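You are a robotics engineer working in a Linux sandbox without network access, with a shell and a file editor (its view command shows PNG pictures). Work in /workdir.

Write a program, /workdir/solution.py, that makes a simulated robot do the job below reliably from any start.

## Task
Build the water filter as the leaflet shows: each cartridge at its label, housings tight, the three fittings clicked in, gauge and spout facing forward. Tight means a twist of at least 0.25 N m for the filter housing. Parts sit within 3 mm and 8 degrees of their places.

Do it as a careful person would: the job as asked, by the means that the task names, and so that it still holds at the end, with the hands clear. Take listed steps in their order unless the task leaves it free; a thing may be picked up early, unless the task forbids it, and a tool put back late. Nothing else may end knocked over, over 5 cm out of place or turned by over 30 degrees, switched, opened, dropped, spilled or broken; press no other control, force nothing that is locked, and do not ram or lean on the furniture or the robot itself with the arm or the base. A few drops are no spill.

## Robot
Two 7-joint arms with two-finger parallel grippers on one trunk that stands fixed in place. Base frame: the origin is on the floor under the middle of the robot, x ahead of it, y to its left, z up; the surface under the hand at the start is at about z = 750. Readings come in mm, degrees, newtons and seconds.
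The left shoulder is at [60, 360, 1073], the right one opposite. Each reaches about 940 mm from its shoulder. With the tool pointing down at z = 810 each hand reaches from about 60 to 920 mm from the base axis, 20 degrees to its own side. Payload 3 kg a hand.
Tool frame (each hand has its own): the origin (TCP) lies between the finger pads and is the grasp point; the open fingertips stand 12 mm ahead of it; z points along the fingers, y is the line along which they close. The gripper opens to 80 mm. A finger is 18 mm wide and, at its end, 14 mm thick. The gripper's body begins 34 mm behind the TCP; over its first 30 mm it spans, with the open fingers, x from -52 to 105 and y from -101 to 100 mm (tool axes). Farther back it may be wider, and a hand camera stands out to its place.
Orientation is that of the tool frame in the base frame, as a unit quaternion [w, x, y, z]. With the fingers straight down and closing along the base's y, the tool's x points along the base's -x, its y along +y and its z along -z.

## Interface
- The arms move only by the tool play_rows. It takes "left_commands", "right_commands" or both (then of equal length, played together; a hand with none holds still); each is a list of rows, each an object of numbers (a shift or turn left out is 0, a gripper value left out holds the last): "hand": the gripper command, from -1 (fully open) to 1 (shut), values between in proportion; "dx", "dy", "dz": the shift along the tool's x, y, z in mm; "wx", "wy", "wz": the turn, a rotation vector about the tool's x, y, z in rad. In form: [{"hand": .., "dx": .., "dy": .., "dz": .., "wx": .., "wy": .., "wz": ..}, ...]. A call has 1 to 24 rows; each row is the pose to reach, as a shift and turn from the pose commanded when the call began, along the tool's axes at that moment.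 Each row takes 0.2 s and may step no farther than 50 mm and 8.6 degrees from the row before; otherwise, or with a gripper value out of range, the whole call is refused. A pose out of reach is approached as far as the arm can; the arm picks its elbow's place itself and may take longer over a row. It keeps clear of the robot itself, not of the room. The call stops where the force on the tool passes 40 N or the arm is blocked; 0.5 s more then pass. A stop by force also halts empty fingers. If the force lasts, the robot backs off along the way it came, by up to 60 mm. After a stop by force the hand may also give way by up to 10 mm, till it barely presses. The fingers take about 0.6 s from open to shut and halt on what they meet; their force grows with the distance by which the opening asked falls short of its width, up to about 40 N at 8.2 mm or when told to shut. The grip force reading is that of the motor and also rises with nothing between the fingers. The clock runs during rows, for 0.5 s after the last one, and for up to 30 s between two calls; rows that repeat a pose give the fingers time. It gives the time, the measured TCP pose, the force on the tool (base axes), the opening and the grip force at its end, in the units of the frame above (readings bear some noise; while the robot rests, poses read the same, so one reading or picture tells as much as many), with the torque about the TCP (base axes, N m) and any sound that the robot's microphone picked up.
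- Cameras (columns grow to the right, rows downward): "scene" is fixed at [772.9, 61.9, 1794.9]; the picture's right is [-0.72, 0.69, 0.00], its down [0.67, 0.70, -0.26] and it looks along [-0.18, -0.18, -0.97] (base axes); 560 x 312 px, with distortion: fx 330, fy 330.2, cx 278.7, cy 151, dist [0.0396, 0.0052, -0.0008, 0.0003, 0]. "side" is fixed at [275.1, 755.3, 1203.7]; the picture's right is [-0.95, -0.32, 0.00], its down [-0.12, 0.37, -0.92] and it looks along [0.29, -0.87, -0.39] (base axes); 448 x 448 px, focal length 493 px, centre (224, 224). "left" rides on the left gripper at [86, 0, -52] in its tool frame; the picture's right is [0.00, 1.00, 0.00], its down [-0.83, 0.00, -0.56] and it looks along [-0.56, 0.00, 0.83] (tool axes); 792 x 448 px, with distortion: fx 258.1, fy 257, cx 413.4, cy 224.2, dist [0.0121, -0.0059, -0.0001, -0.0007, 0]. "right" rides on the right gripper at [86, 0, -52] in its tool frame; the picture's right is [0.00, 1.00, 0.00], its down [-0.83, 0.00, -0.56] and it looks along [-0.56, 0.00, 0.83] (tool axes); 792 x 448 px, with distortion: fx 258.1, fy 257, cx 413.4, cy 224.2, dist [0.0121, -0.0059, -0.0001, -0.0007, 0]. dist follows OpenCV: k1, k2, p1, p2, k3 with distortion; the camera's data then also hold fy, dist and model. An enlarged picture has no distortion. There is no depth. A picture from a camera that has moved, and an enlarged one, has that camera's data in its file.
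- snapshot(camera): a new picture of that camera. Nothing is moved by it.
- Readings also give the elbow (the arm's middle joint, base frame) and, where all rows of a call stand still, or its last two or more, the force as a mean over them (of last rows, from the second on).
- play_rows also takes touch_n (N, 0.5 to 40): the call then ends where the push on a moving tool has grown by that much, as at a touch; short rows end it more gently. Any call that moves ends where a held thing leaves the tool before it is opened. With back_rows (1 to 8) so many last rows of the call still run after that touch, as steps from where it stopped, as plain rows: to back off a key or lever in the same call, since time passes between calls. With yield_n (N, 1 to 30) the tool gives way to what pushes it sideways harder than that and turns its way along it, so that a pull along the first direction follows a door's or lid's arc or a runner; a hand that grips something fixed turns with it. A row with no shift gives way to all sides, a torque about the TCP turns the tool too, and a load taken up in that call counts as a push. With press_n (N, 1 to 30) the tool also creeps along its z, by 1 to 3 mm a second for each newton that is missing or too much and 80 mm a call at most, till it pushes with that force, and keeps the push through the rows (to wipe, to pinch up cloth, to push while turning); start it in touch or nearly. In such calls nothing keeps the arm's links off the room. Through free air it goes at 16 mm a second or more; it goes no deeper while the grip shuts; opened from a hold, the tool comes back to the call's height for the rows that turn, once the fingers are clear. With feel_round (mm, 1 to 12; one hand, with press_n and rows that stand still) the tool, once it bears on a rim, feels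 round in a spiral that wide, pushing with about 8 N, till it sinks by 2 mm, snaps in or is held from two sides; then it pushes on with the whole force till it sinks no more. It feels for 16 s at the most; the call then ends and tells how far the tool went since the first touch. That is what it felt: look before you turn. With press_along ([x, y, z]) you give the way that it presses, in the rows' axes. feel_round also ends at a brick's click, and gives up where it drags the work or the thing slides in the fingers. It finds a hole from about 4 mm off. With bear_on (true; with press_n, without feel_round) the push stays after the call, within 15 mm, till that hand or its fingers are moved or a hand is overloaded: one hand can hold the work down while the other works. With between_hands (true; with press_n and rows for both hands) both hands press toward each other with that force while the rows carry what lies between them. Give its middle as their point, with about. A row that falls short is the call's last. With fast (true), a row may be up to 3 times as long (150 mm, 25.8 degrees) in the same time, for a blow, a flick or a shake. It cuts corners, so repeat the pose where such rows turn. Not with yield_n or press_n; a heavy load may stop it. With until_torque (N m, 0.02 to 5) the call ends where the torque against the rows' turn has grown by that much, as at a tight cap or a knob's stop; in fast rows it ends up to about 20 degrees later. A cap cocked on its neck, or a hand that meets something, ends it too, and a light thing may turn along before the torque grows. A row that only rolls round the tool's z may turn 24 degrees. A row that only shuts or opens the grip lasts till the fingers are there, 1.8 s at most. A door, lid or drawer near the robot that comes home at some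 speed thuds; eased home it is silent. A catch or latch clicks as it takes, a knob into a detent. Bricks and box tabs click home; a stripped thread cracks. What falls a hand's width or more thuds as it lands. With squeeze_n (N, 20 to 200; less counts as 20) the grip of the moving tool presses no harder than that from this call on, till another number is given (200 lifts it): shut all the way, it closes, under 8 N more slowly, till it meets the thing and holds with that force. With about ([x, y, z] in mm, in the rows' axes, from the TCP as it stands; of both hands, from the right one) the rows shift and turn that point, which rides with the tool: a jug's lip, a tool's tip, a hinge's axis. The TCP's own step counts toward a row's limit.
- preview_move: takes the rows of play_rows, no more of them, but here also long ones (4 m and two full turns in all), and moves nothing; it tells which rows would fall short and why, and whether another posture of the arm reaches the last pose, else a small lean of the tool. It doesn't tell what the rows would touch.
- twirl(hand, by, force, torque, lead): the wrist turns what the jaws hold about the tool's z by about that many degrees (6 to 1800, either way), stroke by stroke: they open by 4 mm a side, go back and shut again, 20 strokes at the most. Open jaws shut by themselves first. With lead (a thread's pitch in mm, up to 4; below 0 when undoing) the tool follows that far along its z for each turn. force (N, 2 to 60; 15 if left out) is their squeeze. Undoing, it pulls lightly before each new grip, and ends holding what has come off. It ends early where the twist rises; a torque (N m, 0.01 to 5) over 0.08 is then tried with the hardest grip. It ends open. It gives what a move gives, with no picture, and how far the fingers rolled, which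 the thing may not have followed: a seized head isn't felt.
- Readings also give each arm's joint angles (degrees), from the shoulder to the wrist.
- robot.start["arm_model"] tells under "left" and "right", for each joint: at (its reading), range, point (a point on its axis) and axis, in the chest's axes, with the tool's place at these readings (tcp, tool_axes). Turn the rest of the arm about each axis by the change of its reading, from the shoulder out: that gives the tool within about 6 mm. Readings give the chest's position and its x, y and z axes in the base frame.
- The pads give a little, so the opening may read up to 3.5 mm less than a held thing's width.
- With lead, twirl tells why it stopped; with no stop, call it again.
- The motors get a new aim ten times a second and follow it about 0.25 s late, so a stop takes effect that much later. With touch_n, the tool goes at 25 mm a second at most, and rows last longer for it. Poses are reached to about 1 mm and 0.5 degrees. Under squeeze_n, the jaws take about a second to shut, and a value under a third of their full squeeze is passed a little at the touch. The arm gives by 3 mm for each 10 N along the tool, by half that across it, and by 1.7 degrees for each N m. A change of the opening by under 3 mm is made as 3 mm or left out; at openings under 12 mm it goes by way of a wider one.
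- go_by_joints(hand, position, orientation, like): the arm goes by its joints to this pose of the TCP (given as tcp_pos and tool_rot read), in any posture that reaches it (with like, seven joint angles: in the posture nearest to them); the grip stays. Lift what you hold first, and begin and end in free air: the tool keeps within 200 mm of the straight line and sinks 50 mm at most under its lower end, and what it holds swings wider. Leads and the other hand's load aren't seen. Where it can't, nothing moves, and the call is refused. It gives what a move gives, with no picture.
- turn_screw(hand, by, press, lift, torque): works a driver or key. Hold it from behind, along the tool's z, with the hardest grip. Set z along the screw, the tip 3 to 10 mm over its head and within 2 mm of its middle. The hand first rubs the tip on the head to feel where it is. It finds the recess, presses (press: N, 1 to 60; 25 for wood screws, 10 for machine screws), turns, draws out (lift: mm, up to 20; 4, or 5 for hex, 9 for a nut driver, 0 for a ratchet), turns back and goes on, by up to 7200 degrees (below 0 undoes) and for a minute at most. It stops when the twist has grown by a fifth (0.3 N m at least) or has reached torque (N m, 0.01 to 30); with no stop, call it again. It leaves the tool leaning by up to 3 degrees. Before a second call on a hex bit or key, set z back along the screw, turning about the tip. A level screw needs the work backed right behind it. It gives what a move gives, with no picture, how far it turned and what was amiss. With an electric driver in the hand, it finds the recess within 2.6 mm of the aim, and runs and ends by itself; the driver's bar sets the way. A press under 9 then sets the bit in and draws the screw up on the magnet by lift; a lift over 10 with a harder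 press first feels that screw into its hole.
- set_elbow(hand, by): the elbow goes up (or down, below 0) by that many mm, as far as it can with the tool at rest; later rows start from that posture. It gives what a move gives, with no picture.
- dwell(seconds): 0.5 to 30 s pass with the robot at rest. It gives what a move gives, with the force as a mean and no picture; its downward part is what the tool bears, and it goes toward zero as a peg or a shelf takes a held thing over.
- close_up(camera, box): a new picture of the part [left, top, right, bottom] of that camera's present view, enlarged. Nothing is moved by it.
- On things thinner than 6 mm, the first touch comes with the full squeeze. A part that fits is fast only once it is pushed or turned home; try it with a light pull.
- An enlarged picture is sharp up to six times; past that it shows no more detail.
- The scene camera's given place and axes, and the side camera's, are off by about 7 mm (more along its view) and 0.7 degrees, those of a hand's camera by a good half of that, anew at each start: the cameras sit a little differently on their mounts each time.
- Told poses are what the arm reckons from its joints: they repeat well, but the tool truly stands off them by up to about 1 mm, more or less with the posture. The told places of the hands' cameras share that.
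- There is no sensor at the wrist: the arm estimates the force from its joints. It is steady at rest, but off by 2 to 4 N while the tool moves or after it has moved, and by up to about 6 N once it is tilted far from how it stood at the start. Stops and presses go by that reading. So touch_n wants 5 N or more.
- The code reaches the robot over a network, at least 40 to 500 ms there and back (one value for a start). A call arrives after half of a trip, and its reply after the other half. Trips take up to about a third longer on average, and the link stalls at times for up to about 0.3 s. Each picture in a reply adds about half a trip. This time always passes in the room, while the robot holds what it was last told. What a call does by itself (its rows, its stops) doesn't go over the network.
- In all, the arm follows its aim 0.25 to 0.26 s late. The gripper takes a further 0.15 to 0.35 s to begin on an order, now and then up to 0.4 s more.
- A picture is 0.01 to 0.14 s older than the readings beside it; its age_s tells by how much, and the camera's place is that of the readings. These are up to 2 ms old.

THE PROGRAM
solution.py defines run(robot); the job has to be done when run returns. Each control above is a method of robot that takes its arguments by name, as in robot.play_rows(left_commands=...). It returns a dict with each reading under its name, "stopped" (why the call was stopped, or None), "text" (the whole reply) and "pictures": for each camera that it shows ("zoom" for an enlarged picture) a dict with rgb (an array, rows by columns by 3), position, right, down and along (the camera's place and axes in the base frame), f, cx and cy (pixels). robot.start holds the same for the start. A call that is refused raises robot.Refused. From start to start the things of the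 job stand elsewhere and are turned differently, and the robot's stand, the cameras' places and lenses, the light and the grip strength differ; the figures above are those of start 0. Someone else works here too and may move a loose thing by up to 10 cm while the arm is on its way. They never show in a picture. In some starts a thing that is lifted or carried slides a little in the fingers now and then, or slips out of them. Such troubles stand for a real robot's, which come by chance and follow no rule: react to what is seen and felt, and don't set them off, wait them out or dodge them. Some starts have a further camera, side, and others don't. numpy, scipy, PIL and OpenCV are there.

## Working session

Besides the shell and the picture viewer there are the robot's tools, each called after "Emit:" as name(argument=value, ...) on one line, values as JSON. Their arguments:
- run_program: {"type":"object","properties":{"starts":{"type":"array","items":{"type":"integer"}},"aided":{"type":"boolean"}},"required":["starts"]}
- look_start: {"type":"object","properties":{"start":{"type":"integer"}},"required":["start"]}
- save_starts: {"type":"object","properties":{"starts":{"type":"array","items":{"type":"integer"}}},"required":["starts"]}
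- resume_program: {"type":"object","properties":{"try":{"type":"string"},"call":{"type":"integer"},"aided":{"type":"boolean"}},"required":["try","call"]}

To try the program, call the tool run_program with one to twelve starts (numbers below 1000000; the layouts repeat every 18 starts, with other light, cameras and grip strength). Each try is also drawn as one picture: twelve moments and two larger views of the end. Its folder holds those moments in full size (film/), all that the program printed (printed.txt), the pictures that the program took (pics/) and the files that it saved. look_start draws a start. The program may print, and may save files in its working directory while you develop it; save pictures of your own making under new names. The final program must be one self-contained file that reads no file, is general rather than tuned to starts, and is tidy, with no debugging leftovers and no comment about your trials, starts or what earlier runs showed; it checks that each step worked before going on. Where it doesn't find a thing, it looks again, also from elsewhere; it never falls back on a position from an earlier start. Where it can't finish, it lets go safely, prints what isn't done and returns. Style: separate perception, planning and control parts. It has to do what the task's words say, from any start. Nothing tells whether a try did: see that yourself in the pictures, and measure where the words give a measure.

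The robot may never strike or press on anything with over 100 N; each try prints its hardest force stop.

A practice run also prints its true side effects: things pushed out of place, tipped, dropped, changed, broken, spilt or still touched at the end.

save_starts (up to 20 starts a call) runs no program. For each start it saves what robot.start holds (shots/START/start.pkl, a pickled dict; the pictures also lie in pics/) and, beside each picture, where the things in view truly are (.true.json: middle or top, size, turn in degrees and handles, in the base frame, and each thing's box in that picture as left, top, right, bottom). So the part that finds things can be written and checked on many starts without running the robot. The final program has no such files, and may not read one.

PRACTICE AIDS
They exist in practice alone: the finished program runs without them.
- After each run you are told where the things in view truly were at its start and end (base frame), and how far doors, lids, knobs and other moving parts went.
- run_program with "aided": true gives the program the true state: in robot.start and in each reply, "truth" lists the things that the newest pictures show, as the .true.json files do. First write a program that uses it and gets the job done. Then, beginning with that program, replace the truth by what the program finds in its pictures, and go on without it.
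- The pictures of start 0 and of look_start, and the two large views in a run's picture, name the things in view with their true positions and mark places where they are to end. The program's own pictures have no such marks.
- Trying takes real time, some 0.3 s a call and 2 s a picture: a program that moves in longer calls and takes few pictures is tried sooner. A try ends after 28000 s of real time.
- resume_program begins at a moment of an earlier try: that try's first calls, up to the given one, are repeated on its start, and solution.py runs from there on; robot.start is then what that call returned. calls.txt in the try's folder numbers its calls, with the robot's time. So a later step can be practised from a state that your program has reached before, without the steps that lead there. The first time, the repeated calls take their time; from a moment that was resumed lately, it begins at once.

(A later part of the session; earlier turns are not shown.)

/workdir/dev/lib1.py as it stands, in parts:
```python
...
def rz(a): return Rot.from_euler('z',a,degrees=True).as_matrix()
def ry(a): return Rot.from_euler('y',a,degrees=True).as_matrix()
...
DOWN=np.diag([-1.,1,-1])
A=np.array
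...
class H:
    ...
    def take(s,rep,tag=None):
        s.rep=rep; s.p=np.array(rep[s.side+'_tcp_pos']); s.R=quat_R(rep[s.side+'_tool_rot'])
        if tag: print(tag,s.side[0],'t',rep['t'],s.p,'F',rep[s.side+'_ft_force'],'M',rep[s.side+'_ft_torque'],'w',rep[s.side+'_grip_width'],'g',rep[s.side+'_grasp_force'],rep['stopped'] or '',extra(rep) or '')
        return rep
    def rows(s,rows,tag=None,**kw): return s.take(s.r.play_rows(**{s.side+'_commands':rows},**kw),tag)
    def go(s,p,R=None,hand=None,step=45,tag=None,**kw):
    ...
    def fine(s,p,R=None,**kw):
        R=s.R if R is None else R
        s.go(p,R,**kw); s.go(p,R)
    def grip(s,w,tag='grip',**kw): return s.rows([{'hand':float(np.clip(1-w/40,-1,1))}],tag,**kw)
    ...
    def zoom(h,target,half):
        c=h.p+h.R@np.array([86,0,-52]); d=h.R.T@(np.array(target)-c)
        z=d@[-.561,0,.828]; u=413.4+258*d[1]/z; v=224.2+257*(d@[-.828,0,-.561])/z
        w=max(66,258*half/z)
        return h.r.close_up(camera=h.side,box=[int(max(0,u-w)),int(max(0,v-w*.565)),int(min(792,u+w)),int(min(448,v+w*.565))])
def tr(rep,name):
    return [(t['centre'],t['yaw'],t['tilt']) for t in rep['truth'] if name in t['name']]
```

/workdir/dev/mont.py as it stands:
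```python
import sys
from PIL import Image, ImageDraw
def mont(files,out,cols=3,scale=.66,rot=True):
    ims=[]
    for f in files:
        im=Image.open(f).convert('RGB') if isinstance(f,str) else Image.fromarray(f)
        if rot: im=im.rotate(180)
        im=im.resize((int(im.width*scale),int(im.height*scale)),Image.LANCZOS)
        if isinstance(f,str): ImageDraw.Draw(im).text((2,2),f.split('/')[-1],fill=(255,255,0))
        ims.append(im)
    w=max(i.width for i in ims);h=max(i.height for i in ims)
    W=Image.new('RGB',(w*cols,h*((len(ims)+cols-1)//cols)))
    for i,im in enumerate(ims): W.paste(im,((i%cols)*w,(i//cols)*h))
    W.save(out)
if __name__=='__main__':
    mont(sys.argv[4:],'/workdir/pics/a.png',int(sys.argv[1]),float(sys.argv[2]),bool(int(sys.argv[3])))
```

View /workdir/pics/a.png

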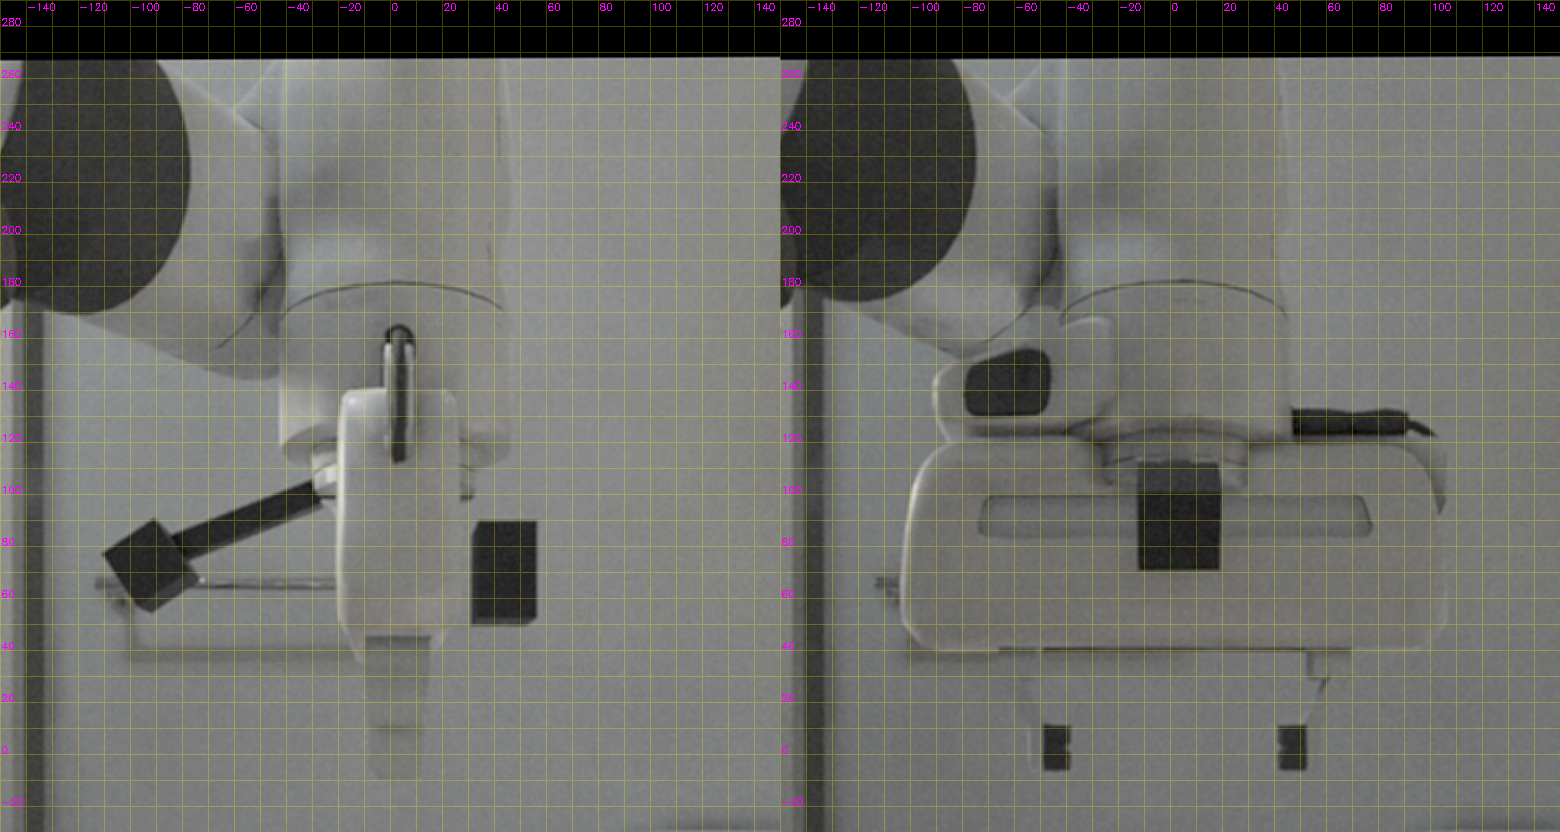

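Emit:
run_program(starts=[1], aided=true)

```text
start 1: the program ran to its end; ended at 47 s after 43 calls; force stops 0; side effects: none; picture: runs/006_start1/film.png
truly, at the start (base frame, mm): sealing ring middle [495.0, 0.0, 765.0], turned -90.0 degrees; sediment cartridge middle [840.0, 94.0, 788.0], turned -134.0 degrees; end cap middle [640.0, 207.0, 761.0], turned 28.0 degrees; sealing ring middle [495.0, -85.0, 765.0], turned -90.0 degrees; carbon cartridge middle [630.0, 130.0, 793.0], turned -90.0 degrees; end cap middle [530.0, 201.0, 761.0], turned 41.0 degrees; sealing ring middle [495.0, -170.0, 765.0], turned -90.0 degrees; mineral cartridge middle [726.0, 221.0, 793.0], turned 45.0 degrees; end cap middle [545.0, 130.0, 761.0], turned -90.0 degrees; filter housing middle [700.0, -300.0, 802.0], turned -90.0 degrees; filter housing middle [700.0, -385.0, 802.0], turned -90.0 degrees; filter housing middle [620.0, -342.0, 802.0], turned -90.0 degrees; hose connector middle [442.0, 109.0, 763.0], turned -84.0 degrees; pressure gauge middle [455.0, 192.0, 763.0], turned -96.0 degrees; spout middle [493.0, -320.0, 815.0], turned -90.0 degrees; filter base middle [641.0, -85.0, 783.0], turned -90.0 degrees
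truly, at the end (base frame, mm): sealing ring middle [495.0, 0.0, 765.0], turned -90.0 degrees; sediment cartridge middle [840.0, 94.0, 788.0], turned -134.0 degrees; end cap middle [640.0, 207.0, 761.0], turned 28.0 degrees; sealing ring middle [657.0, -85.0, 789.0], turned -91.0 degrees; carbon cartridge middle [630.0, 130.0, 793.0], turned -90.0 degrees; end cap middle [530.0, 201.0, 761.0], turned 41.0 degrees; sealing ring middle [601.0, -170.0, 783.0], turned -90.0 degrees; mineral cartridge middle [726.0, 221.0, 793.0], turned 45.0 degrees; end cap middle [545.0, 130.0, 761.0], turned -90.0 degrees; filter housing middle [700.0, -300.0, 802.0], turned -90.0 degrees; filter housing middle [700.0, -385.0, 802.0], turned -90.0 degrees; filter housing middle [620.0, -342.0, 802.0], turned -90.0 degrees; hose connector middle [442.0, 109.0, 763.0], turned -84.0 degrees; pressure gauge middle [455.0, 192.0, 763.0], turned -96.0 degrees; spout middle [492.0, -320.0, 815.0], turned -90.0 degrees; filter base middle [641.0, -85.0, 783.0], turned -90.0 degrees
truly, parts that move: spray bottle trigger turns from 0 (shut) to 20 (open) degrees: -0 at the start, -0 to -0 on the way, -0 at the end
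l t 7.0 [495.3  -0.  768.5] F [-0.8, 0.0, 0.5] M [0.08, 0.07, 0.03] w 52.4 g 0.1  
lift l t 8.5 [494.9   0.4 839.7] F [-0.2, -1.5, -0.1] M [0.14, -0.01, 0.06] w 52.4 g 1.1  
[([495.0, 0.0, 827.0], -90.0, 0), ([495.0, -85.0, 765.0], -90.0, 0), ([495.0, -170.0, 765.0], -90.0, 0)]
[]
down l t 13.7 [656.1  -0.5 798.3] F [-0.3, 0.0, 0.8] M [0.03, 0.03, 0.12] w 52.0 g 0.1  
[([495.0, 0.0, 765.0], -90.0, 0), ([495.0, -85.0, 765.0], -90.0, 0), ([495.0, -170.0, 765.0], -90.0, 0)]
grip l t 15.1 [656.1  -0.4 798.2] F [-0.3, 0.0, 0.7] M [0.03, 0.03, 0.12] w 62.0 g 0.0  
[([495.0, 0.0, 765.0], -90.0, 0), ([495.0, -85.0, 765.0], -90.0, 0), ([495.0, -170.0, 765.0], -90.0, 0)]
grip l t 22.0 [495.3 -84.8 769.5] F [0.4, -0.9, 0.2] M [0.06, 0.1, 0.04] w 53.2 g 0.8  
lift l t 23.4 [494.2 -84.9 840.1] F [0.6, -0.8, -1.1] M [0.07, 0.11, 0.09] w 53.6 g 1.2  
[([495.0, 0.0, 765.0], -90.0, 0), ([494.0, -85.0, 833.0], -90.0, 0), ([495.0, -170.0, 765.0], -90.0, 0)]
[]
down l t 29.1 [655.9 -86.  802.2] F [0.3, -0.5, 0.0] M [-0.05, 0.09, 0.05] w 53.2 g 0.2 stopped in row 11 (left hand): the force on the tool changed by as much as was asked; the commanded pose now lies on the row's line, as far along as the tool got ["stopped in row 11 (left hand): the force on the tool changed by as much as was asked; the commanded pose now lies on the row's line, as far along as the tool got"]
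[([495.0, 0.0, 765.0], -90.0, 0), ([657.0, -85.0, 789.0], -91.0, 12), ([495.0, -170.0, 765.0], -90.0, 0)]
grip l t 30.3 [656.  -86.  802.4] F [0.2, 0.1, 0.5] M [-0.05, 0.08, 0.05] w 62.0 g 0.1  
[([495.0, 0.0, 765.0], -90.0, 0), ([657.0, -85.0, 789.0], -91.0, 12), ([495.0, -170.0, 765.0], -90.0, 0)]
grip l t 36.8 [ 495.6 -169.6  768.6] F [-0.1, -0.1, 0.6] M [0.09, 0.13, 0.07] w 50.4 g 2.1  
lift l t 38.4 [ 494.8 -170.5  840.3] F [-0.9, -0.8, -0.4] M [0.14, -0.1, 0.09] w 51.2 g 3.7  
[([495.0, 0.0, 765.0], -90.0, 0), ([657.0, -85.0, 789.0], -91.0, 12), ([494.0, -171.0, 834.0], -90.0, 0)]
STOP stopped in row 4 (left hand): the held thing left the tool; the commanded pose is now the measured one [ 644.8 -169.6  839.1]
[]
down l t 43.9 [ 656.2 -170.5  798.2] F [-0.4, 0.3, -0.3] M [-0.13, 0.03, 0.13] w 50.0 g 0.0  
[([495.0, 0.0, 765.0], -90.0, 0), ([657.0, -85.0, 789.0], -91.0, 12), ([601.0, -170.0, 783.0], -90.0, 0)]
grip l t 45.5 [ 656.3 -170.5  798.1] F [-0.4, 0.2, -0.2] M [-0.11, 0.03, 0.13] w 62.0 g 0.0  
[([495.0, 0.0, 765.0], -90.0, 0), ([657.0, -85.0, 789.0], -91.0, 12), ([601.0, -170.0, 783.0], -90.0, 0)]
```

```bash
cd /workdir; python3 dev/mont.py 3 .66 1 $(ls -d runs/* | tail -1)/pics/*zoom.png; cp pics/a.png pics/b.png
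```

```text
(no output)
```

View /workdir/pics/b.png

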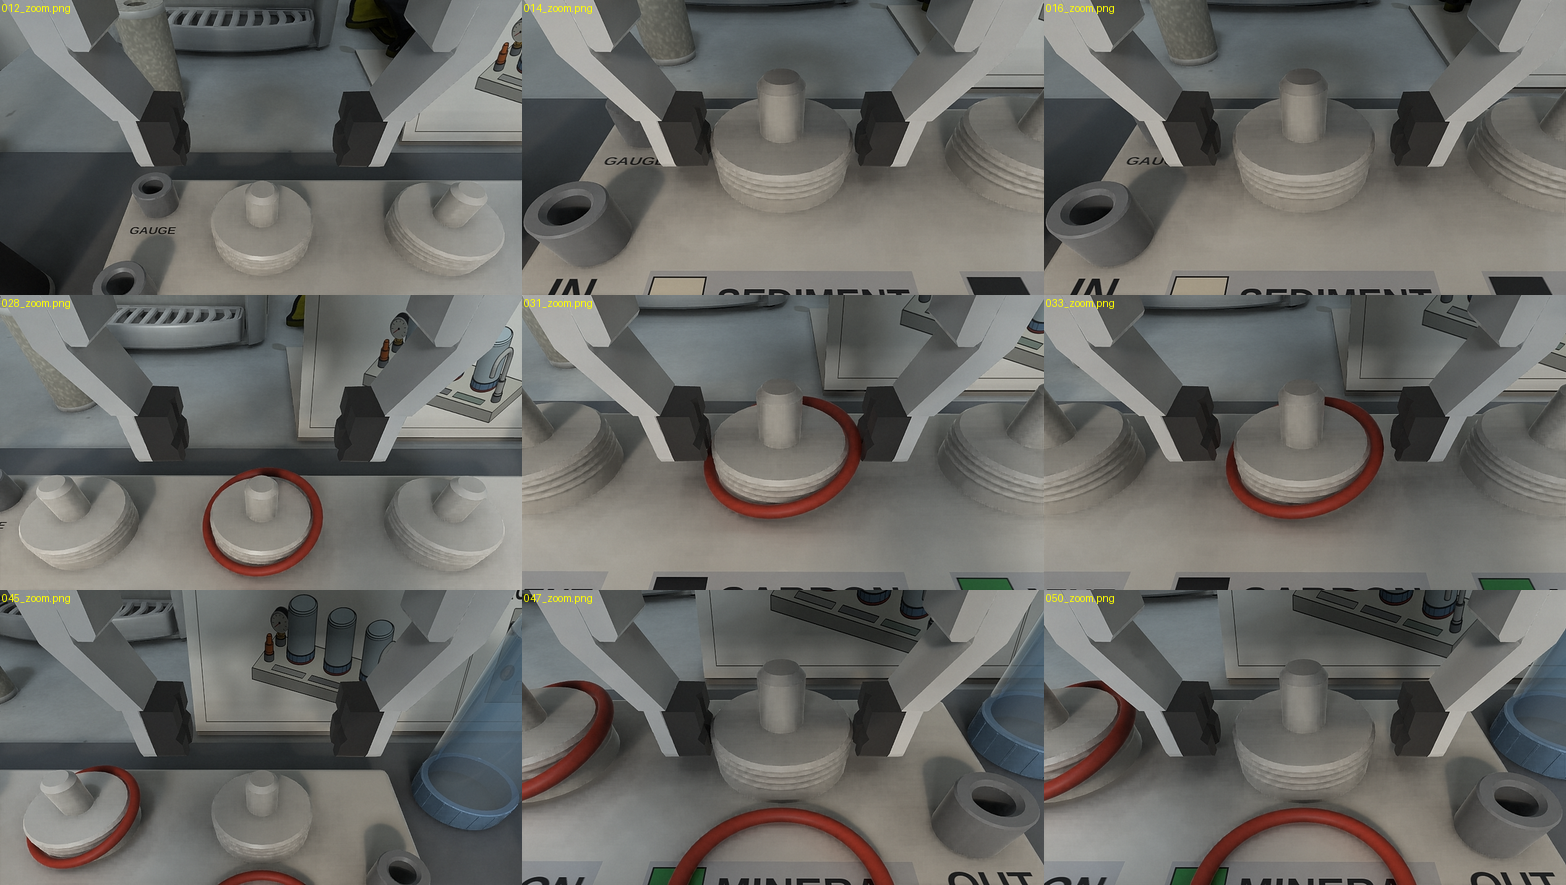

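```bash
cd /workdir
cat dev/lib1.py > solution.py; cat >> solution.py <<'E'
def run(robot):
    np.set_printoptions(suppress=True)
    L=H(robot,'left'); R=H(robot,'right')
    R.go([480,-420,1050],DOWN)
    L.go([540,100,850],DOWN,hand=.6); L.fine([540,100,780]); L.go([540,100,755],step=2,touch_n=5,tag='mat')
    L.go([540,100,800])
    y=150
    L.go([495,y-26,800]); L.fine([495,y-26,785]); L.go([495,y-26,765],step=2,touch_n=5,tag='rail'); L.zoom(L.p,60)
    L.go(L.p+[0,0,1],tag='back')
    L.grip(0); L.zoom(L.p,60)
    L.go([495,y-26,840],step=20,tag='lift'); print(tr(L.rep,'ring')); L.zoom(L.p,90)
    for i in range(3):
        r=robot.dwell(seconds=3); print(tr(r,'ring'))
    L.fine([656,y-26,840]); L.zoom(L.p,90); r=[t for t in tr(L.rep,'ring') if t[0][2]>790]; print(r)
    L.go([656,y-26,798],step=3,touch_n=5,tag='down'); L.zoom(L.p,90); print(tr(L.rep,'ring'))
    L.grip(14); L.zoom(L.p,90); print(tr(L.rep,'ring'))
    L.go([656,y-26,850])
    y=65
    L.go([495,y,850],DOWN,hand=-.7); L.fine([495,y,790]); L.go([495,y,760],step=2,touch_n=5,tag='mat');L.go(L.p+[0,0,1],tag='back')
    L.grip(44); L.zoom(L.p,90)
    L.go([495,y,790],step=20,tag='lift'); print(tr(L.rep,'ring')); L.zoom(L.p,90)
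    for i in range(3):
        r=robot.dwell(seconds=3); print(tr(r,'ring'))
    L.zoom(L.p,90)
E
```

```text
(no output)
```

Emit:
run_program(starts=[3], aided=true)

```text
start 3: the program ran to its end; ended at 73 s after 40 calls; force stops 0; side effects: none; picture: runs/007_start3/film.png
truly, at the start (base frame, mm): sealing ring middle [495.0, 150.0, 765.0], turned -90.0 degrees; sediment cartridge middle [750.0, 221.0, 793.0], turned 136.0 degrees; end cap middle [632.0, 370.0, 761.0], turned 87.0 degrees; sealing ring middle [495.0, 65.0, 765.0], turned -90.0 degrees; carbon cartridge middle [630.0, 280.0, 793.0], turned -90.0 degrees; end cap middle [560.0, 354.0, 761.0], turned -30.0 degrees; sealing ring middle [495.0, -20.0, 765.0], turned -90.0 degrees; mineral cartridge middle [710.0, 360.0, 793.0], turned -90.0 degrees; end cap middle [544.0, 220.0, 761.0], turned -170.0 degrees; filter housing middle [700.0, -150.0, 802.0], turned -90.0 degrees; filter housing middle [730.0, -232.0, 783.0], turned -87.0 degrees; filter housing middle [584.0, -190.0, 783.0], turned 21.0 degrees; hose connector middle [568.0, 292.0, 763.0], turned 11.0 degrees; pressure gauge middle [465.0, 320.0, 787.0], turned -90.0 degrees; spout middle [492.0, -170.0, 815.0], turned -90.0 degrees; leaflet middle [870.0, -175.0, 883.0], turned -90.0 degrees
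truly, at the end (base frame, mm): sealing ring middle [657.0, 150.0, 790.0], turned -88.0 degrees; sediment cartridge middle [750.0, 221.0, 793.0], turned 136.0 degrees; end cap middle [632.0, 370.0, 761.0], turned 87.0 degrees; sealing ring middle [494.0, 65.0, 765.0], turned -90.0 degrees; carbon cartridge middle [630.0, 280.0, 793.0], turned -90.0 degrees; end cap middle [560.0, 354.0, 761.0], turned -30.0 degrees; sealing ring middle [495.0, -20.0, 765.0], turned -90.0 degrees; mineral cartridge middle [710.0, 360.0, 793.0], turned -90.0 degrees; end cap middle [544.0, 220.0, 761.0], turned -170.0 degrees; filter housing middle [700.0, -150.0, 802.0], turned -90.0 degrees; filter housing middle [730.0, -232.0, 783.0], turned -87.0 degrees; filter housing middle [584.0, -190.0, 783.0], turned 21.0 degrees; hose connector middle [568.0, 292.0, 763.0], turned 11.0 degrees; pressure gauge middle [465.0, 320.0, 787.0], turned -90.0 degrees; spout middle [492.0, -170.0, 815.0], turned -90.0 degrees; filter kit board middle [590.0, 65.0, 759.0], turned -90.0 degrees
truly, parts that move: spray bottle trigger turns from 0 (shut) to 20 (open) degrees: -0 at the start, -0 to -0 on the way, -0 at the end
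3, -0.11, -0.17] w 15.5 g 0.1  
grip l t 21.6 [495.1 123.3 776. ] F [-1.4, 1.8, 1.4] M [-0.12, -0.13, -0.17] w 4.5 g 35.9  
lift l t 23.9 [494.5 124.6 840. ] F [-1.4, 0.7, 0.8] M [-0.06, -0.28, -0.24] w 4.5 g 36.4  
[([494.0, 150.0, 830.0], -90.0, 3), ([495.0, 65.0, 765.0], -90.0, 0), ([495.0, -20.0, 765.0], -90.0, 0)]
[([494.0, 150.0, 830.0], -90.0, 3), ([495.0, 65.0, 765.0], -90.0, 0), ([495.0, -20.0, 765.0], -90.0, 0)]
[([494.0, 150.0, 830.0], -90.0, 2), ([495.0, 65.0, 765.0], -90.0, 0), ([495.0, -20.0, 765.0], -90.0, 0)]
[([494.0, 150.0, 830.0], -90.0, 2), ([495.0, 65.0, 765.0], -90.0, 0), ([495.0, -20.0, 765.0], -90.0, 0)]
[([656.0, 149.0, 830.0], -90.0, 2)]
down l t 43.3 [656.2 123.7 807.1] F [-1.2, 1.6, 3.2] M [-0.01, -0.15, -0.08] w 4.5 g 36.0 stopped in row 13 (left hand): the force on the tool changed by as much as was asked; the commanded pose now lies on the row's line, as far along as the tool got ["stopped in row 13 (left hand): the force on the tool changed by as much as was asked; the commanded pose now lies on the row's line, as far along as the tool got"]
[([656.0, 149.0, 797.0], -90.0, 2), ([495.0, 65.0, 765.0], -90.0, 0), ([495.0, -20.0, 765.0], -90.0, 0)]
grip l t 45.3 [656.1 121.8 807.2] F [0.1, -2.6, 2.7] M [0.0, -0.12, -0.16] w 14.0 g 0.1  
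[([657.0, 149.0, 790.0], -89.0, 15), ([495.0, 65.0, 765.0], -90.0, 0), ([495.0, -20.0, 765.0], -90.0, 0)]
mat l t 55.4 [495.3  65.1 767.4] F [0.2, 2.2, 0.5] M [-0.33, 0.02, -0.09] w 68.5 g 0.1 stopped in row 13 (left hand): the force on the tool changed by as much as was asked; the commanded pose now lies on the row's line, as far along as the tool got ["stopped in row 13 (left hand): the force on the tool changed by as much as was asked; the commanded pose now lies on the row's line, as far along as the tool got"]
back l t 56.5 [495.5  64.9 768.5] F [0.5, 2.6, 1.1] M [-0.44, 0.0, -0.11] w 68.5 g 0.1  
grip l t 58.1 [495.4  64.9 768.5] F [0.8, 2.4, 1.0] M [-0.43, 0.02, -0.1] w 43.0 g 2.6  
lift l t 60.2 [494.3  64.8 789.6] F [-1.8, 1.1, 1.3] M [-0.01, -0.16, -0.23] w 42.8 g 0.8  
[([657.0, 150.0, 790.0], -88.0, 13), ([494.0, 65.0, 780.0], -90.0, 0), ([495.0, -20.0, 765.0], -90.0, 0)]
[([657.0, 150.0, 790.0], -88.0, 13), ([494.0, 65.0, 765.0], -90.0, 0), ([495.0, -20.0, 765.0], -90.0, 0)]
[([657.0, 150.0, 790.0], -88.0, 13), ([494.0, 65.0, 765.0], -90.0, 0), ([495.0, -20.0, 765.0], -90.0, 0)]
[([657.0, 150.0, 790.0], -88.0, 13), ([494.0, 65.0, 765.0], -90.0, 0), ([495.0, -20.0, 765.0], -90.0, 0)]
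```

```bash
cd /workdir; python3 dev/mont.py 3 .66 1 $(ls -d runs/* | tail -1)/pics/*zoom.png; cut -c1-170 $(ls -d runs/* | tail -1)/printed.txt | head -8
```

```text
mat l t 11.3 [539.9 100.1 767.2] F [-1.3, 1.1, 2.8] M [0.04, -0.05, -0.11] w 15.5 g 0.2 stopped in row 9 (left hand): the force on the tool changed by as much as was aske
rail l t 18.3 [495.1 123.4 775.1] F [-0.9, 1.3, 1.0] M [-0.07, -0.09, -0.16] w 15.5 g 0.0 stopped in row 7 (left hand): the force on the tool changed by as much as was as
back l t 20.0 [495.  123.4 776. ] F [-1.2, 1.8, 1.2] M [-0.13, -0.11, -0.17] w 15.5 g 0.1  
grip l t 21.6 [495.1 123.3 776. ] F [-1.4, 1.8, 1.4] M [-0.12, -0.13, -0.17] w 4.5 g 35.9  
lift l t 23.9 [494.5 124.6 840. ] F [-1.4, 0.7, 0.8] M [-0.06, -0.28, -0.24] w 4.5 g 36.4  
[([494.0, 150.0, 830.0], -90.0, 3), ([495.0, 65.0, 765.0], -90.0, 0), ([495.0, -20.0, 765.0], -90.0, 0)]
[([494.0, 150.0, 830.0], -90.0, 3), ([495.0, 65.0, 765.0], -90.0, 0), ([495.0, -20.0, 765.0], -90.0, 0)]
[([494.0, 150.0, 830.0], -90.0, 2), ([495.0, 65.0, 765.0], -90.0, 0), ([495.0, -20.0, 765.0], -90.0, 0)]
```

View /workdir/pics/a.png

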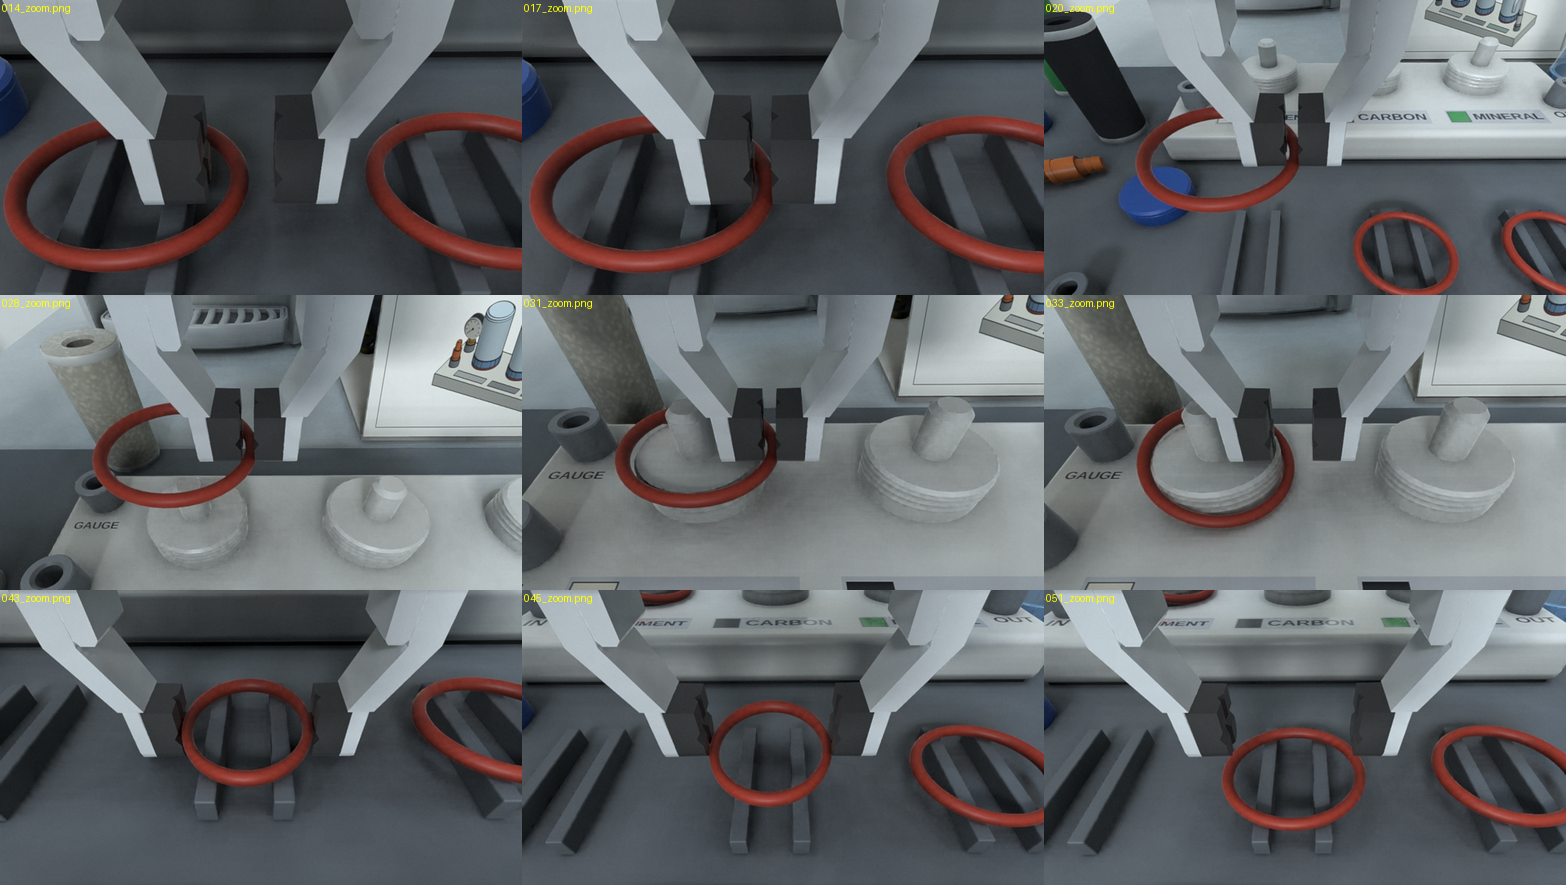

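```bash
cd /workdir
sed -i "s/rep\['stopped'\] or '',extra(rep) or '')/[e[:150] for e in extra(rep)] or '')/" dev/lib1.py
cat dev/lib1.py > solution.py; cat >> solution.py <<'E'
def near(rep,name,p):
    return min(tr(rep,name),key=lambda t:np.linalg.norm(A(t[0])-p))
def run(robot):
    np.set_printoptions(suppress=True)
    L=H(robot,'left'); R=H(robot,'right')
    R.go([480,-420,1050],DOWN)
    for y in (0,-85,-170):
        L.go([495,y-26,850],DOWN,hand=.6); L.fine([495,y-26,785]); L.go([495,y-26,776],step=4)
        L.grip(0,None)
        L.go([495,y-26,840]); L.fine([656,y-26,840]); 
        L.go([656,y-26,812]);L.go([656,y-26,798],step=2,touch_n=5,tag='down'); L.go(L.p+[0,0,.5])
        L.rows([{'hand':.7,'dy':-1},{'dy':-2},{'dy':-2},{'dy':-2,'dz':-10},{'dy':-2,'dz':-30}]); print(near(L.rep,'ring',L.p))
        L.fine([656,y,830],hand=1-49/40); L.go([656,y,812]); L.go([656,y,790],step=2,touch_n=8,tag='press'); print(near(L.rep,'ring',L.p)); L.zoom(L.p,90)
        L.go([656,y,850]); print(near(L.rep,'ring',L.p))
    for y,c in ((0,[840,94,826]),(-85,[630,130,831]),(-170,[726,221,831])):
        T=DOWN if c[0]<800 else ry(-10)@DOWN
        L.go([L.p[0],L.p[1],950]); L.go([c[0],c[1],950],T,hand=-.7); L.fine([c[0],c[1],860]); L.fine([c[0],c[1],c[2]-15]); L.grip(0)
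        L.go([c[0],c[1],960]); L.go([656,y,960]); L.fine([656,y,885]); print(near(L.rep,'cart',L.p)); L.zoom(L.p-[0,0,30],130)
        L.go([656,y,845],step=2,touch_n=12,tag='down'); print(near(L.rep,'cart',L.p))
        L.grip(52);L.go([656,y,950]); print(near(L.rep,'cart',L.p))
    for y,c in ((0,[640,207]),(-85,[530,201]),(-170,[545,130])):
        L.go([c[0],c[1],950],DOWN,hand=-.6); L.fine([c[0],c[1],790]); L.go([c[0],c[1],768.5],step=10); L.grip(0)
        L.go([c[0],c[1],960]); 
        if y==0:
            L.go([520,60,1000],rz(-90)@ry(-50)@DOWN); R.go([520,-250,950],rz(90)@ry(-56)@DOWN); R.zoom(L.p,80); R.go([480,-420,1050],DOWN)
        L.go([656,y,960],DOWN); L.fine([656,y,895]); print(near(L.rep,'cap',L.p)); L.zoom(L.p-[0,0,20],110)
        L.go([656,y,865],step=2,touch_n=12,tag='down'); print(near(L.rep,'cap',L.p))
        L.grip(56);L.go([656,y,950]); print(near(L.rep,'cap',L.p))
    L.go([500,350,1050])
    c=[620,-342];y=-170
    R.go([c[0],c[1],950],rz(90)@DOWN,hand=-.9); R.fine([c[0],c[1],880]); R.go([c[0],c[1],832],step=10); R.grip(0)
    R.go([c[0],c[1],980]); R.fine([656,y,980]); print(near(R.rep,'hous',R.p)); R.zoom(R.p-[0,0,50],160)
    R.go([656,y,850],step=6,touch_n=8,tag='down'); print(near(R.rep,'hous',R.p)); R.zoom(R.p-[0,0,50],160)
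E
```

```text
(no output)
```

Emit:
run_program(starts=[1], aided=true)

```text
start 1: the program ran to its end; ended at 217 s after 155 calls; force stops 0; side effects: filter housing2 is still touched; picture: runs/008_start1/film.png
truly, at the start (base frame, mm): sealing ring middle [495.0, 0.0, 765.0], turned -90.0 degrees; sediment cartridge middle [840.0, 94.0, 788.0], turned -134.0 degrees; end cap middle [640.0, 207.0, 761.0], turned 28.0 degrees; sealing ring middle [495.0, -85.0, 765.0], turned -90.0 degrees; carbon cartridge middle [630.0, 130.0, 793.0], turned -90.0 degrees; end cap middle [530.0, 201.0, 761.0], turned 41.0 degrees; sealing ring middle [495.0, -170.0, 765.0], turned -90.0 degrees; mineral cartridge middle [726.0, 221.0, 793.0], turned 45.0 degrees; end cap middle [545.0, 130.0, 761.0], turned -90.0 degrees; filter housing middle [700.0, -300.0, 802.0], turned -90.0 degrees; filter housing middle [700.0, -385.0, 802.0], turned -90.0 degrees; filter housing middle [620.0, -342.0, 802.0], turned -90.0 degrees; hose connector middle [442.0, 109.0, 763.0], turned -84.0 degrees; pressure gauge middle [455.0, 192.0, 763.0], turned -96.0 degrees; spout middle [493.0, -320.0, 815.0], turned -90.0 degrees; filter base middle [641.0, -85.0, 783.0], turned -90.0 degrees
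truly, at the end (base frame, mm): sealing ring middle [658.0, 0.0, 783.0], turned -89.0 degrees; sediment cartridge middle [656.0, 0.0, 833.0], turned -134.0 degrees; end cap middle [656.0, -1.0, 868.0], turned 28.0 degrees; sealing ring middle [657.0, -85.0, 783.0], turned -90.0 degrees; carbon cartridge middle [656.0, -85.0, 833.0], turned -90.0 degrees; end cap middle [656.0, -85.0, 868.0], turned 41.0 degrees; sealing ring middle [652.0, -168.0, 797.0], turned -87.0 degrees; mineral cartridge middle [653.0, -169.0, 835.0], turned 45.0 degrees; end cap middle [656.0, -170.0, 875.0], turned -94.0 degrees; filter housing middle [700.0, -300.0, 802.0], turned -90.0 degrees; filter housing middle [700.0, -385.0, 802.0], turned -90.0 degrees; filter housing middle [655.0, -170.0, 918.0], turned -90.0 degrees; hose connector middle [442.0, 109.0, 763.0], turned -84.0 degrees; pressure gauge middle [455.0, 192.0, 763.0], turned -96.0 degrees; spout middle [493.0, -320.0, 815.0], turned -90.0 degrees; filter base middle [642.0, -85.0, 783.0], turned -90.0 degrees
truly, parts that move: spray bottle trigger turns from 0 (shut) to 20 (open) degrees: -0 at the start, -0 to -0 on the way, -0 at the end; red hot water paddle turns from 0 (shut) to 20 (open) degrees: -0 at the start, -0 to -0 on the way, -0 at the end
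.1 816.2] F [0.9, -0.5, 0.3] M [-0.03, 0.11, 0.08] w 39.6 g 33.1 
([656.0, -171.0, 861.0], 45.0, 0)
down l t 126.6 [ 656.2 -170.   860.9] F [0.2, 0.0, 0.9] M [-0.02, 0.08, 0.08] w 39.6 g 32.4 ["stopped in row 18 (left hand): the force on the tool changed by as much as was asked; the commanded pose now lies on the row's line, as far along as t"]
([656.0, -170.0, 837.0], 45.0, 0)
grip l t 127.8 [ 656.1 -170.   860.9] F [0.4, -0.3, 0.2] M [-0.03, 0.08, 0.08] w 51.6 g 0.1 
([653.0, -169.0, 835.0], 45.0, 7)
grip l t 136.7 [640.1 206.8 768.5] F [0.8, -0.7, 0.6] M [0.18, 0.18, 0.06] w 44.8 g 32.9 
([655.0, -1.0, 888.0], 28.0, 1)
down l t 157.1 [656.3  -0.5 874.6] F [-0.1, 0.0, 0.8] M [0.08, 0.05, 0.06] w 44.8 g 33.0 ["stopped in row 14 (left hand): the force on the tool changed by as much as was asked; the commanded pose now lies on the row's line, as far along as t"]
([656.0, -1.0, 868.0], 28.0, 0)
grip l t 158.1 [656.2  -0.  874.5] F [0.3, -0.5, 1.1] M [0.09, 0.09, 0.07] w 56.0 g 0.1 
([656.0, -1.0, 868.0], 28.0, 0)
grip l t 166.6 [530.2 201.6 768.4] F [0.6, -0.5, 1.1] M [0.03, 0.06, 0.02] w 44.8 g 33.4 
([656.0, -85.0, 887.0], 41.0, 0)
down l t 175.9 [656.6 -84.9 875.2] F [-0.2, -0.2, 0.3] M [0.02, 0.03, 0.14] w 44.8 g 33.1 ["stopped in row 15 (left hand): the force on the tool changed by as much as was asked; the commanded pose now lies on the row's line, as far along as t"]
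([656.0, -85.0, 868.0], 41.0, 0)
grip l t 177.2 [655.6 -84.6 875.3] F [-0.2, -0.7, -0.5] M [0.04, 0.05, 0.17] w 56.0 g 0.0 
([656.0, -85.0, 868.0], 41.0, 0)
grip l t 187.1 [544.8 129.9 769.4] F [0.0, -1.5, 0.6] M [0.11, -0.03, 0.08] w 44.8 g 32.7 
([657.0, -169.0, 886.0], -90.0, 0)
down l t 196.2 [ 656.2 -170.4  885.9] F [-0.9, -0.1, 0.4] M [0.03, 0.08, 0.11] w 44.8 g 33.2 ["stopped in row 11 (left hand): the force on the tool changed by as much as was asked; the commanded pose now lies on the row's line, as far along as t"]
([656.0, -171.0, 878.0], -90.0, 2)
grip l t 197.4 [ 656.2 -170.5  885.9] F [-0.7, -0.3, 0.0] M [0.01, 0.08, 0.11] w 55.6 g 0.1 
([657.0, -170.0, 875.0], -91.0, 17)
grip r t 210.3 [ 620.1 -341.1  832. ] F [0.1, 1.5, 0.5] M [-0.1, -0.01, 0.11] w 53.6 g 33.6 
([655.0, -171.0, 950.0], -90.0, 0)
down r t 216.5 [ 655.4 -169.9  947.7] F [1.5, 0.9, 2.5] M [0.04, 0.26, -0.11] w 53.6 g 33.1 ["stopped in row 7 (right hand): the force on the tool changed by as much as was asked; the commanded pose now lies on the row's line, as far along as t"]
([655.0, -170.0, 918.0], -90.0, 0)
```

```bash
cd /workdir; python3 dev/mont.py 3 .66 1 $(ls -d runs/* | tail -1)/pics/*zoom.png; cut -c1-250 $(ls -d runs/* | tail -1)/printed.txt | head -32
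```

```text
down l t 13.3 [655.3 -26.5 807.5] F [-0.5, -0.8, 1.2] M [0.17, 0.03, 0.08] w 4.4 g 33.2 ["stopped in row 5 (left hand): the force on the tool changed by as much as was asked; the commanded pose now lies on the row's line, as far along as th"]
([658.0, 0.0, 783.0], -89.0, 0)
press l t 21.2 [655.4  -0.1 798.2] F [0.5, -0.8, 0.6] M [0.07, 0.1, 0.03] w 48.8 g 0.0 ["stopped in row 9 (left hand): the force on the tool changed by as much as was asked; the commanded pose now lies on the row's line, as far along as th"]
([658.0, 0.0, 783.0], -89.0, 0)
([658.0, 0.0, 783.0], -89.0, 0)
down l t 34.6 [ 655.8 -111.   807.4] F [0.3, -0.1, 0.4] M [0.1, 0.05, 0.01] w 4.4 g 32.9 ["stopped in row 5 (left hand): the force on the tool changed by as much as was asked; the commanded pose now lies on the row's line, as far along as th"]
([657.0, -86.0, 791.0], -90.0, 16)
press l t 43.1 [656.1 -84.9 798.2] F [1.2, -0.6, 1.1] M [0.04, 0.19, 0.08] w 48.4 g 0.3 ["stopped in row 12 (left hand): the force on the tool changed by as much as was asked; the commanded pose now lies on the row's line, as far along as t"]
([657.0, -84.0, 783.0], -90.0, 0)
([657.0, -84.0, 783.0], -90.0, 0)
down l t 57.3 [ 647.8 -193.2  821.9] F [1.3, -0.2, -0.4] M [-0.01, 0.22, 0.16] w 4.4 g 33.1 ['left hand out of reach, approached as far as the arm can: row 8 (row 8: the arm is stretched; short by 3.0 mm and 0.0 degrees)']
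([649.0, -168.0, 793.0], -91.0, 20)
press l t 64.2 [ 656.2 -170.9  810.6] F [1.3, 0.4, 0.9] M [-0.01, 0.28, 0.06] w 48.8 g 0.1 ["stopped in row 4 (left hand): the force on the tool changed by as much as was asked; the commanded pose now lies on the row's line, as far along as th"]
([651.0, -168.0, 793.0], -88.0, 20)
([651.0, -168.0, 793.0], -88.0, 20)
grip l t 74.3 [840.   94.  810.6] F [-0.2, -0.1, 1.3] M [-0.03, 0.09, -0.01] w 39.6 g 33.2 
([656.0, 0.0, 862.0], -134.0, 0)
down l t 84.9 [656.6   0.1 855.5] F [1.4, -0.8, 0.6] M [0.02, -0.06, 0.13] w 39.6 g 33.0 ["stopped in row 20 (left hand): the force on the tool changed by as much as was asked; the commanded pose now lies on the row's line, as far along as t"]
([656.0, 0.0, 833.0], -134.0, 0)
grip l t 86.9 [655.3  -0.  855.5] F [0.4, -0.4, 0.7] M [-0.01, -0.02, 0.13] w 51.6 g 0.1 
([656.0, 0.0, 833.0], -134.0, 0)
grip l t 95.8 [630.1 129.9 814.9] F [0.2, -1.1, -0.5] M [0.09, 0.1, 0.13] w 38.4 g 32.7 
([656.0, -85.0, 862.0], -90.0, 0)
down l t 105.7 [656.6 -84.6 854.9] F [1.0, -0.8, 1.3] M [-0.02, 0.22, 0.04] w 38.4 g 32.9 ["stopped in row 20 (left hand): the force on the tool changed by as much as was asked; the commanded pose now lies on the row's line, as far along as t"]
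([656.0, -85.0, 833.0], -90.0, 0)
grip l t 106.7 [656.5 -84.6 854.8] F [0.4, -0.6, 0.8] M [0.02, 0.24, 0.03] w 52.4 g 0.1 
([656.0, -85.0, 833.0], -90.0, 0)
grip l t 116.5 [725.8 221.1 816.2] F [0.9, -0.5, 0.3] M [-0.03, 0.11, 0.08] w 39.6 g 33.1 
([656.0, -171.0, 861.0], 45.0, 0)
down l t 126.6 [ 656.2 -170.   860.9] F [0.2, 0.0, 0.9] M [-0.02, 0.08, 0.08] w 39.6 g 32.4 ["stopped in row 18 (left hand): the force on the tool changed by as much as was asked; the commanded pose now lies on the row's line, as far along as t"]
([656.0, -170.0, 837.0], 45.0, 0)
grip l t 127.8 [ 656.1 -170.   860.9] F [0.4, -0.3, 0.2] M [-0.03, 0.08, 0.08] w 51.6 g 0.1 
```

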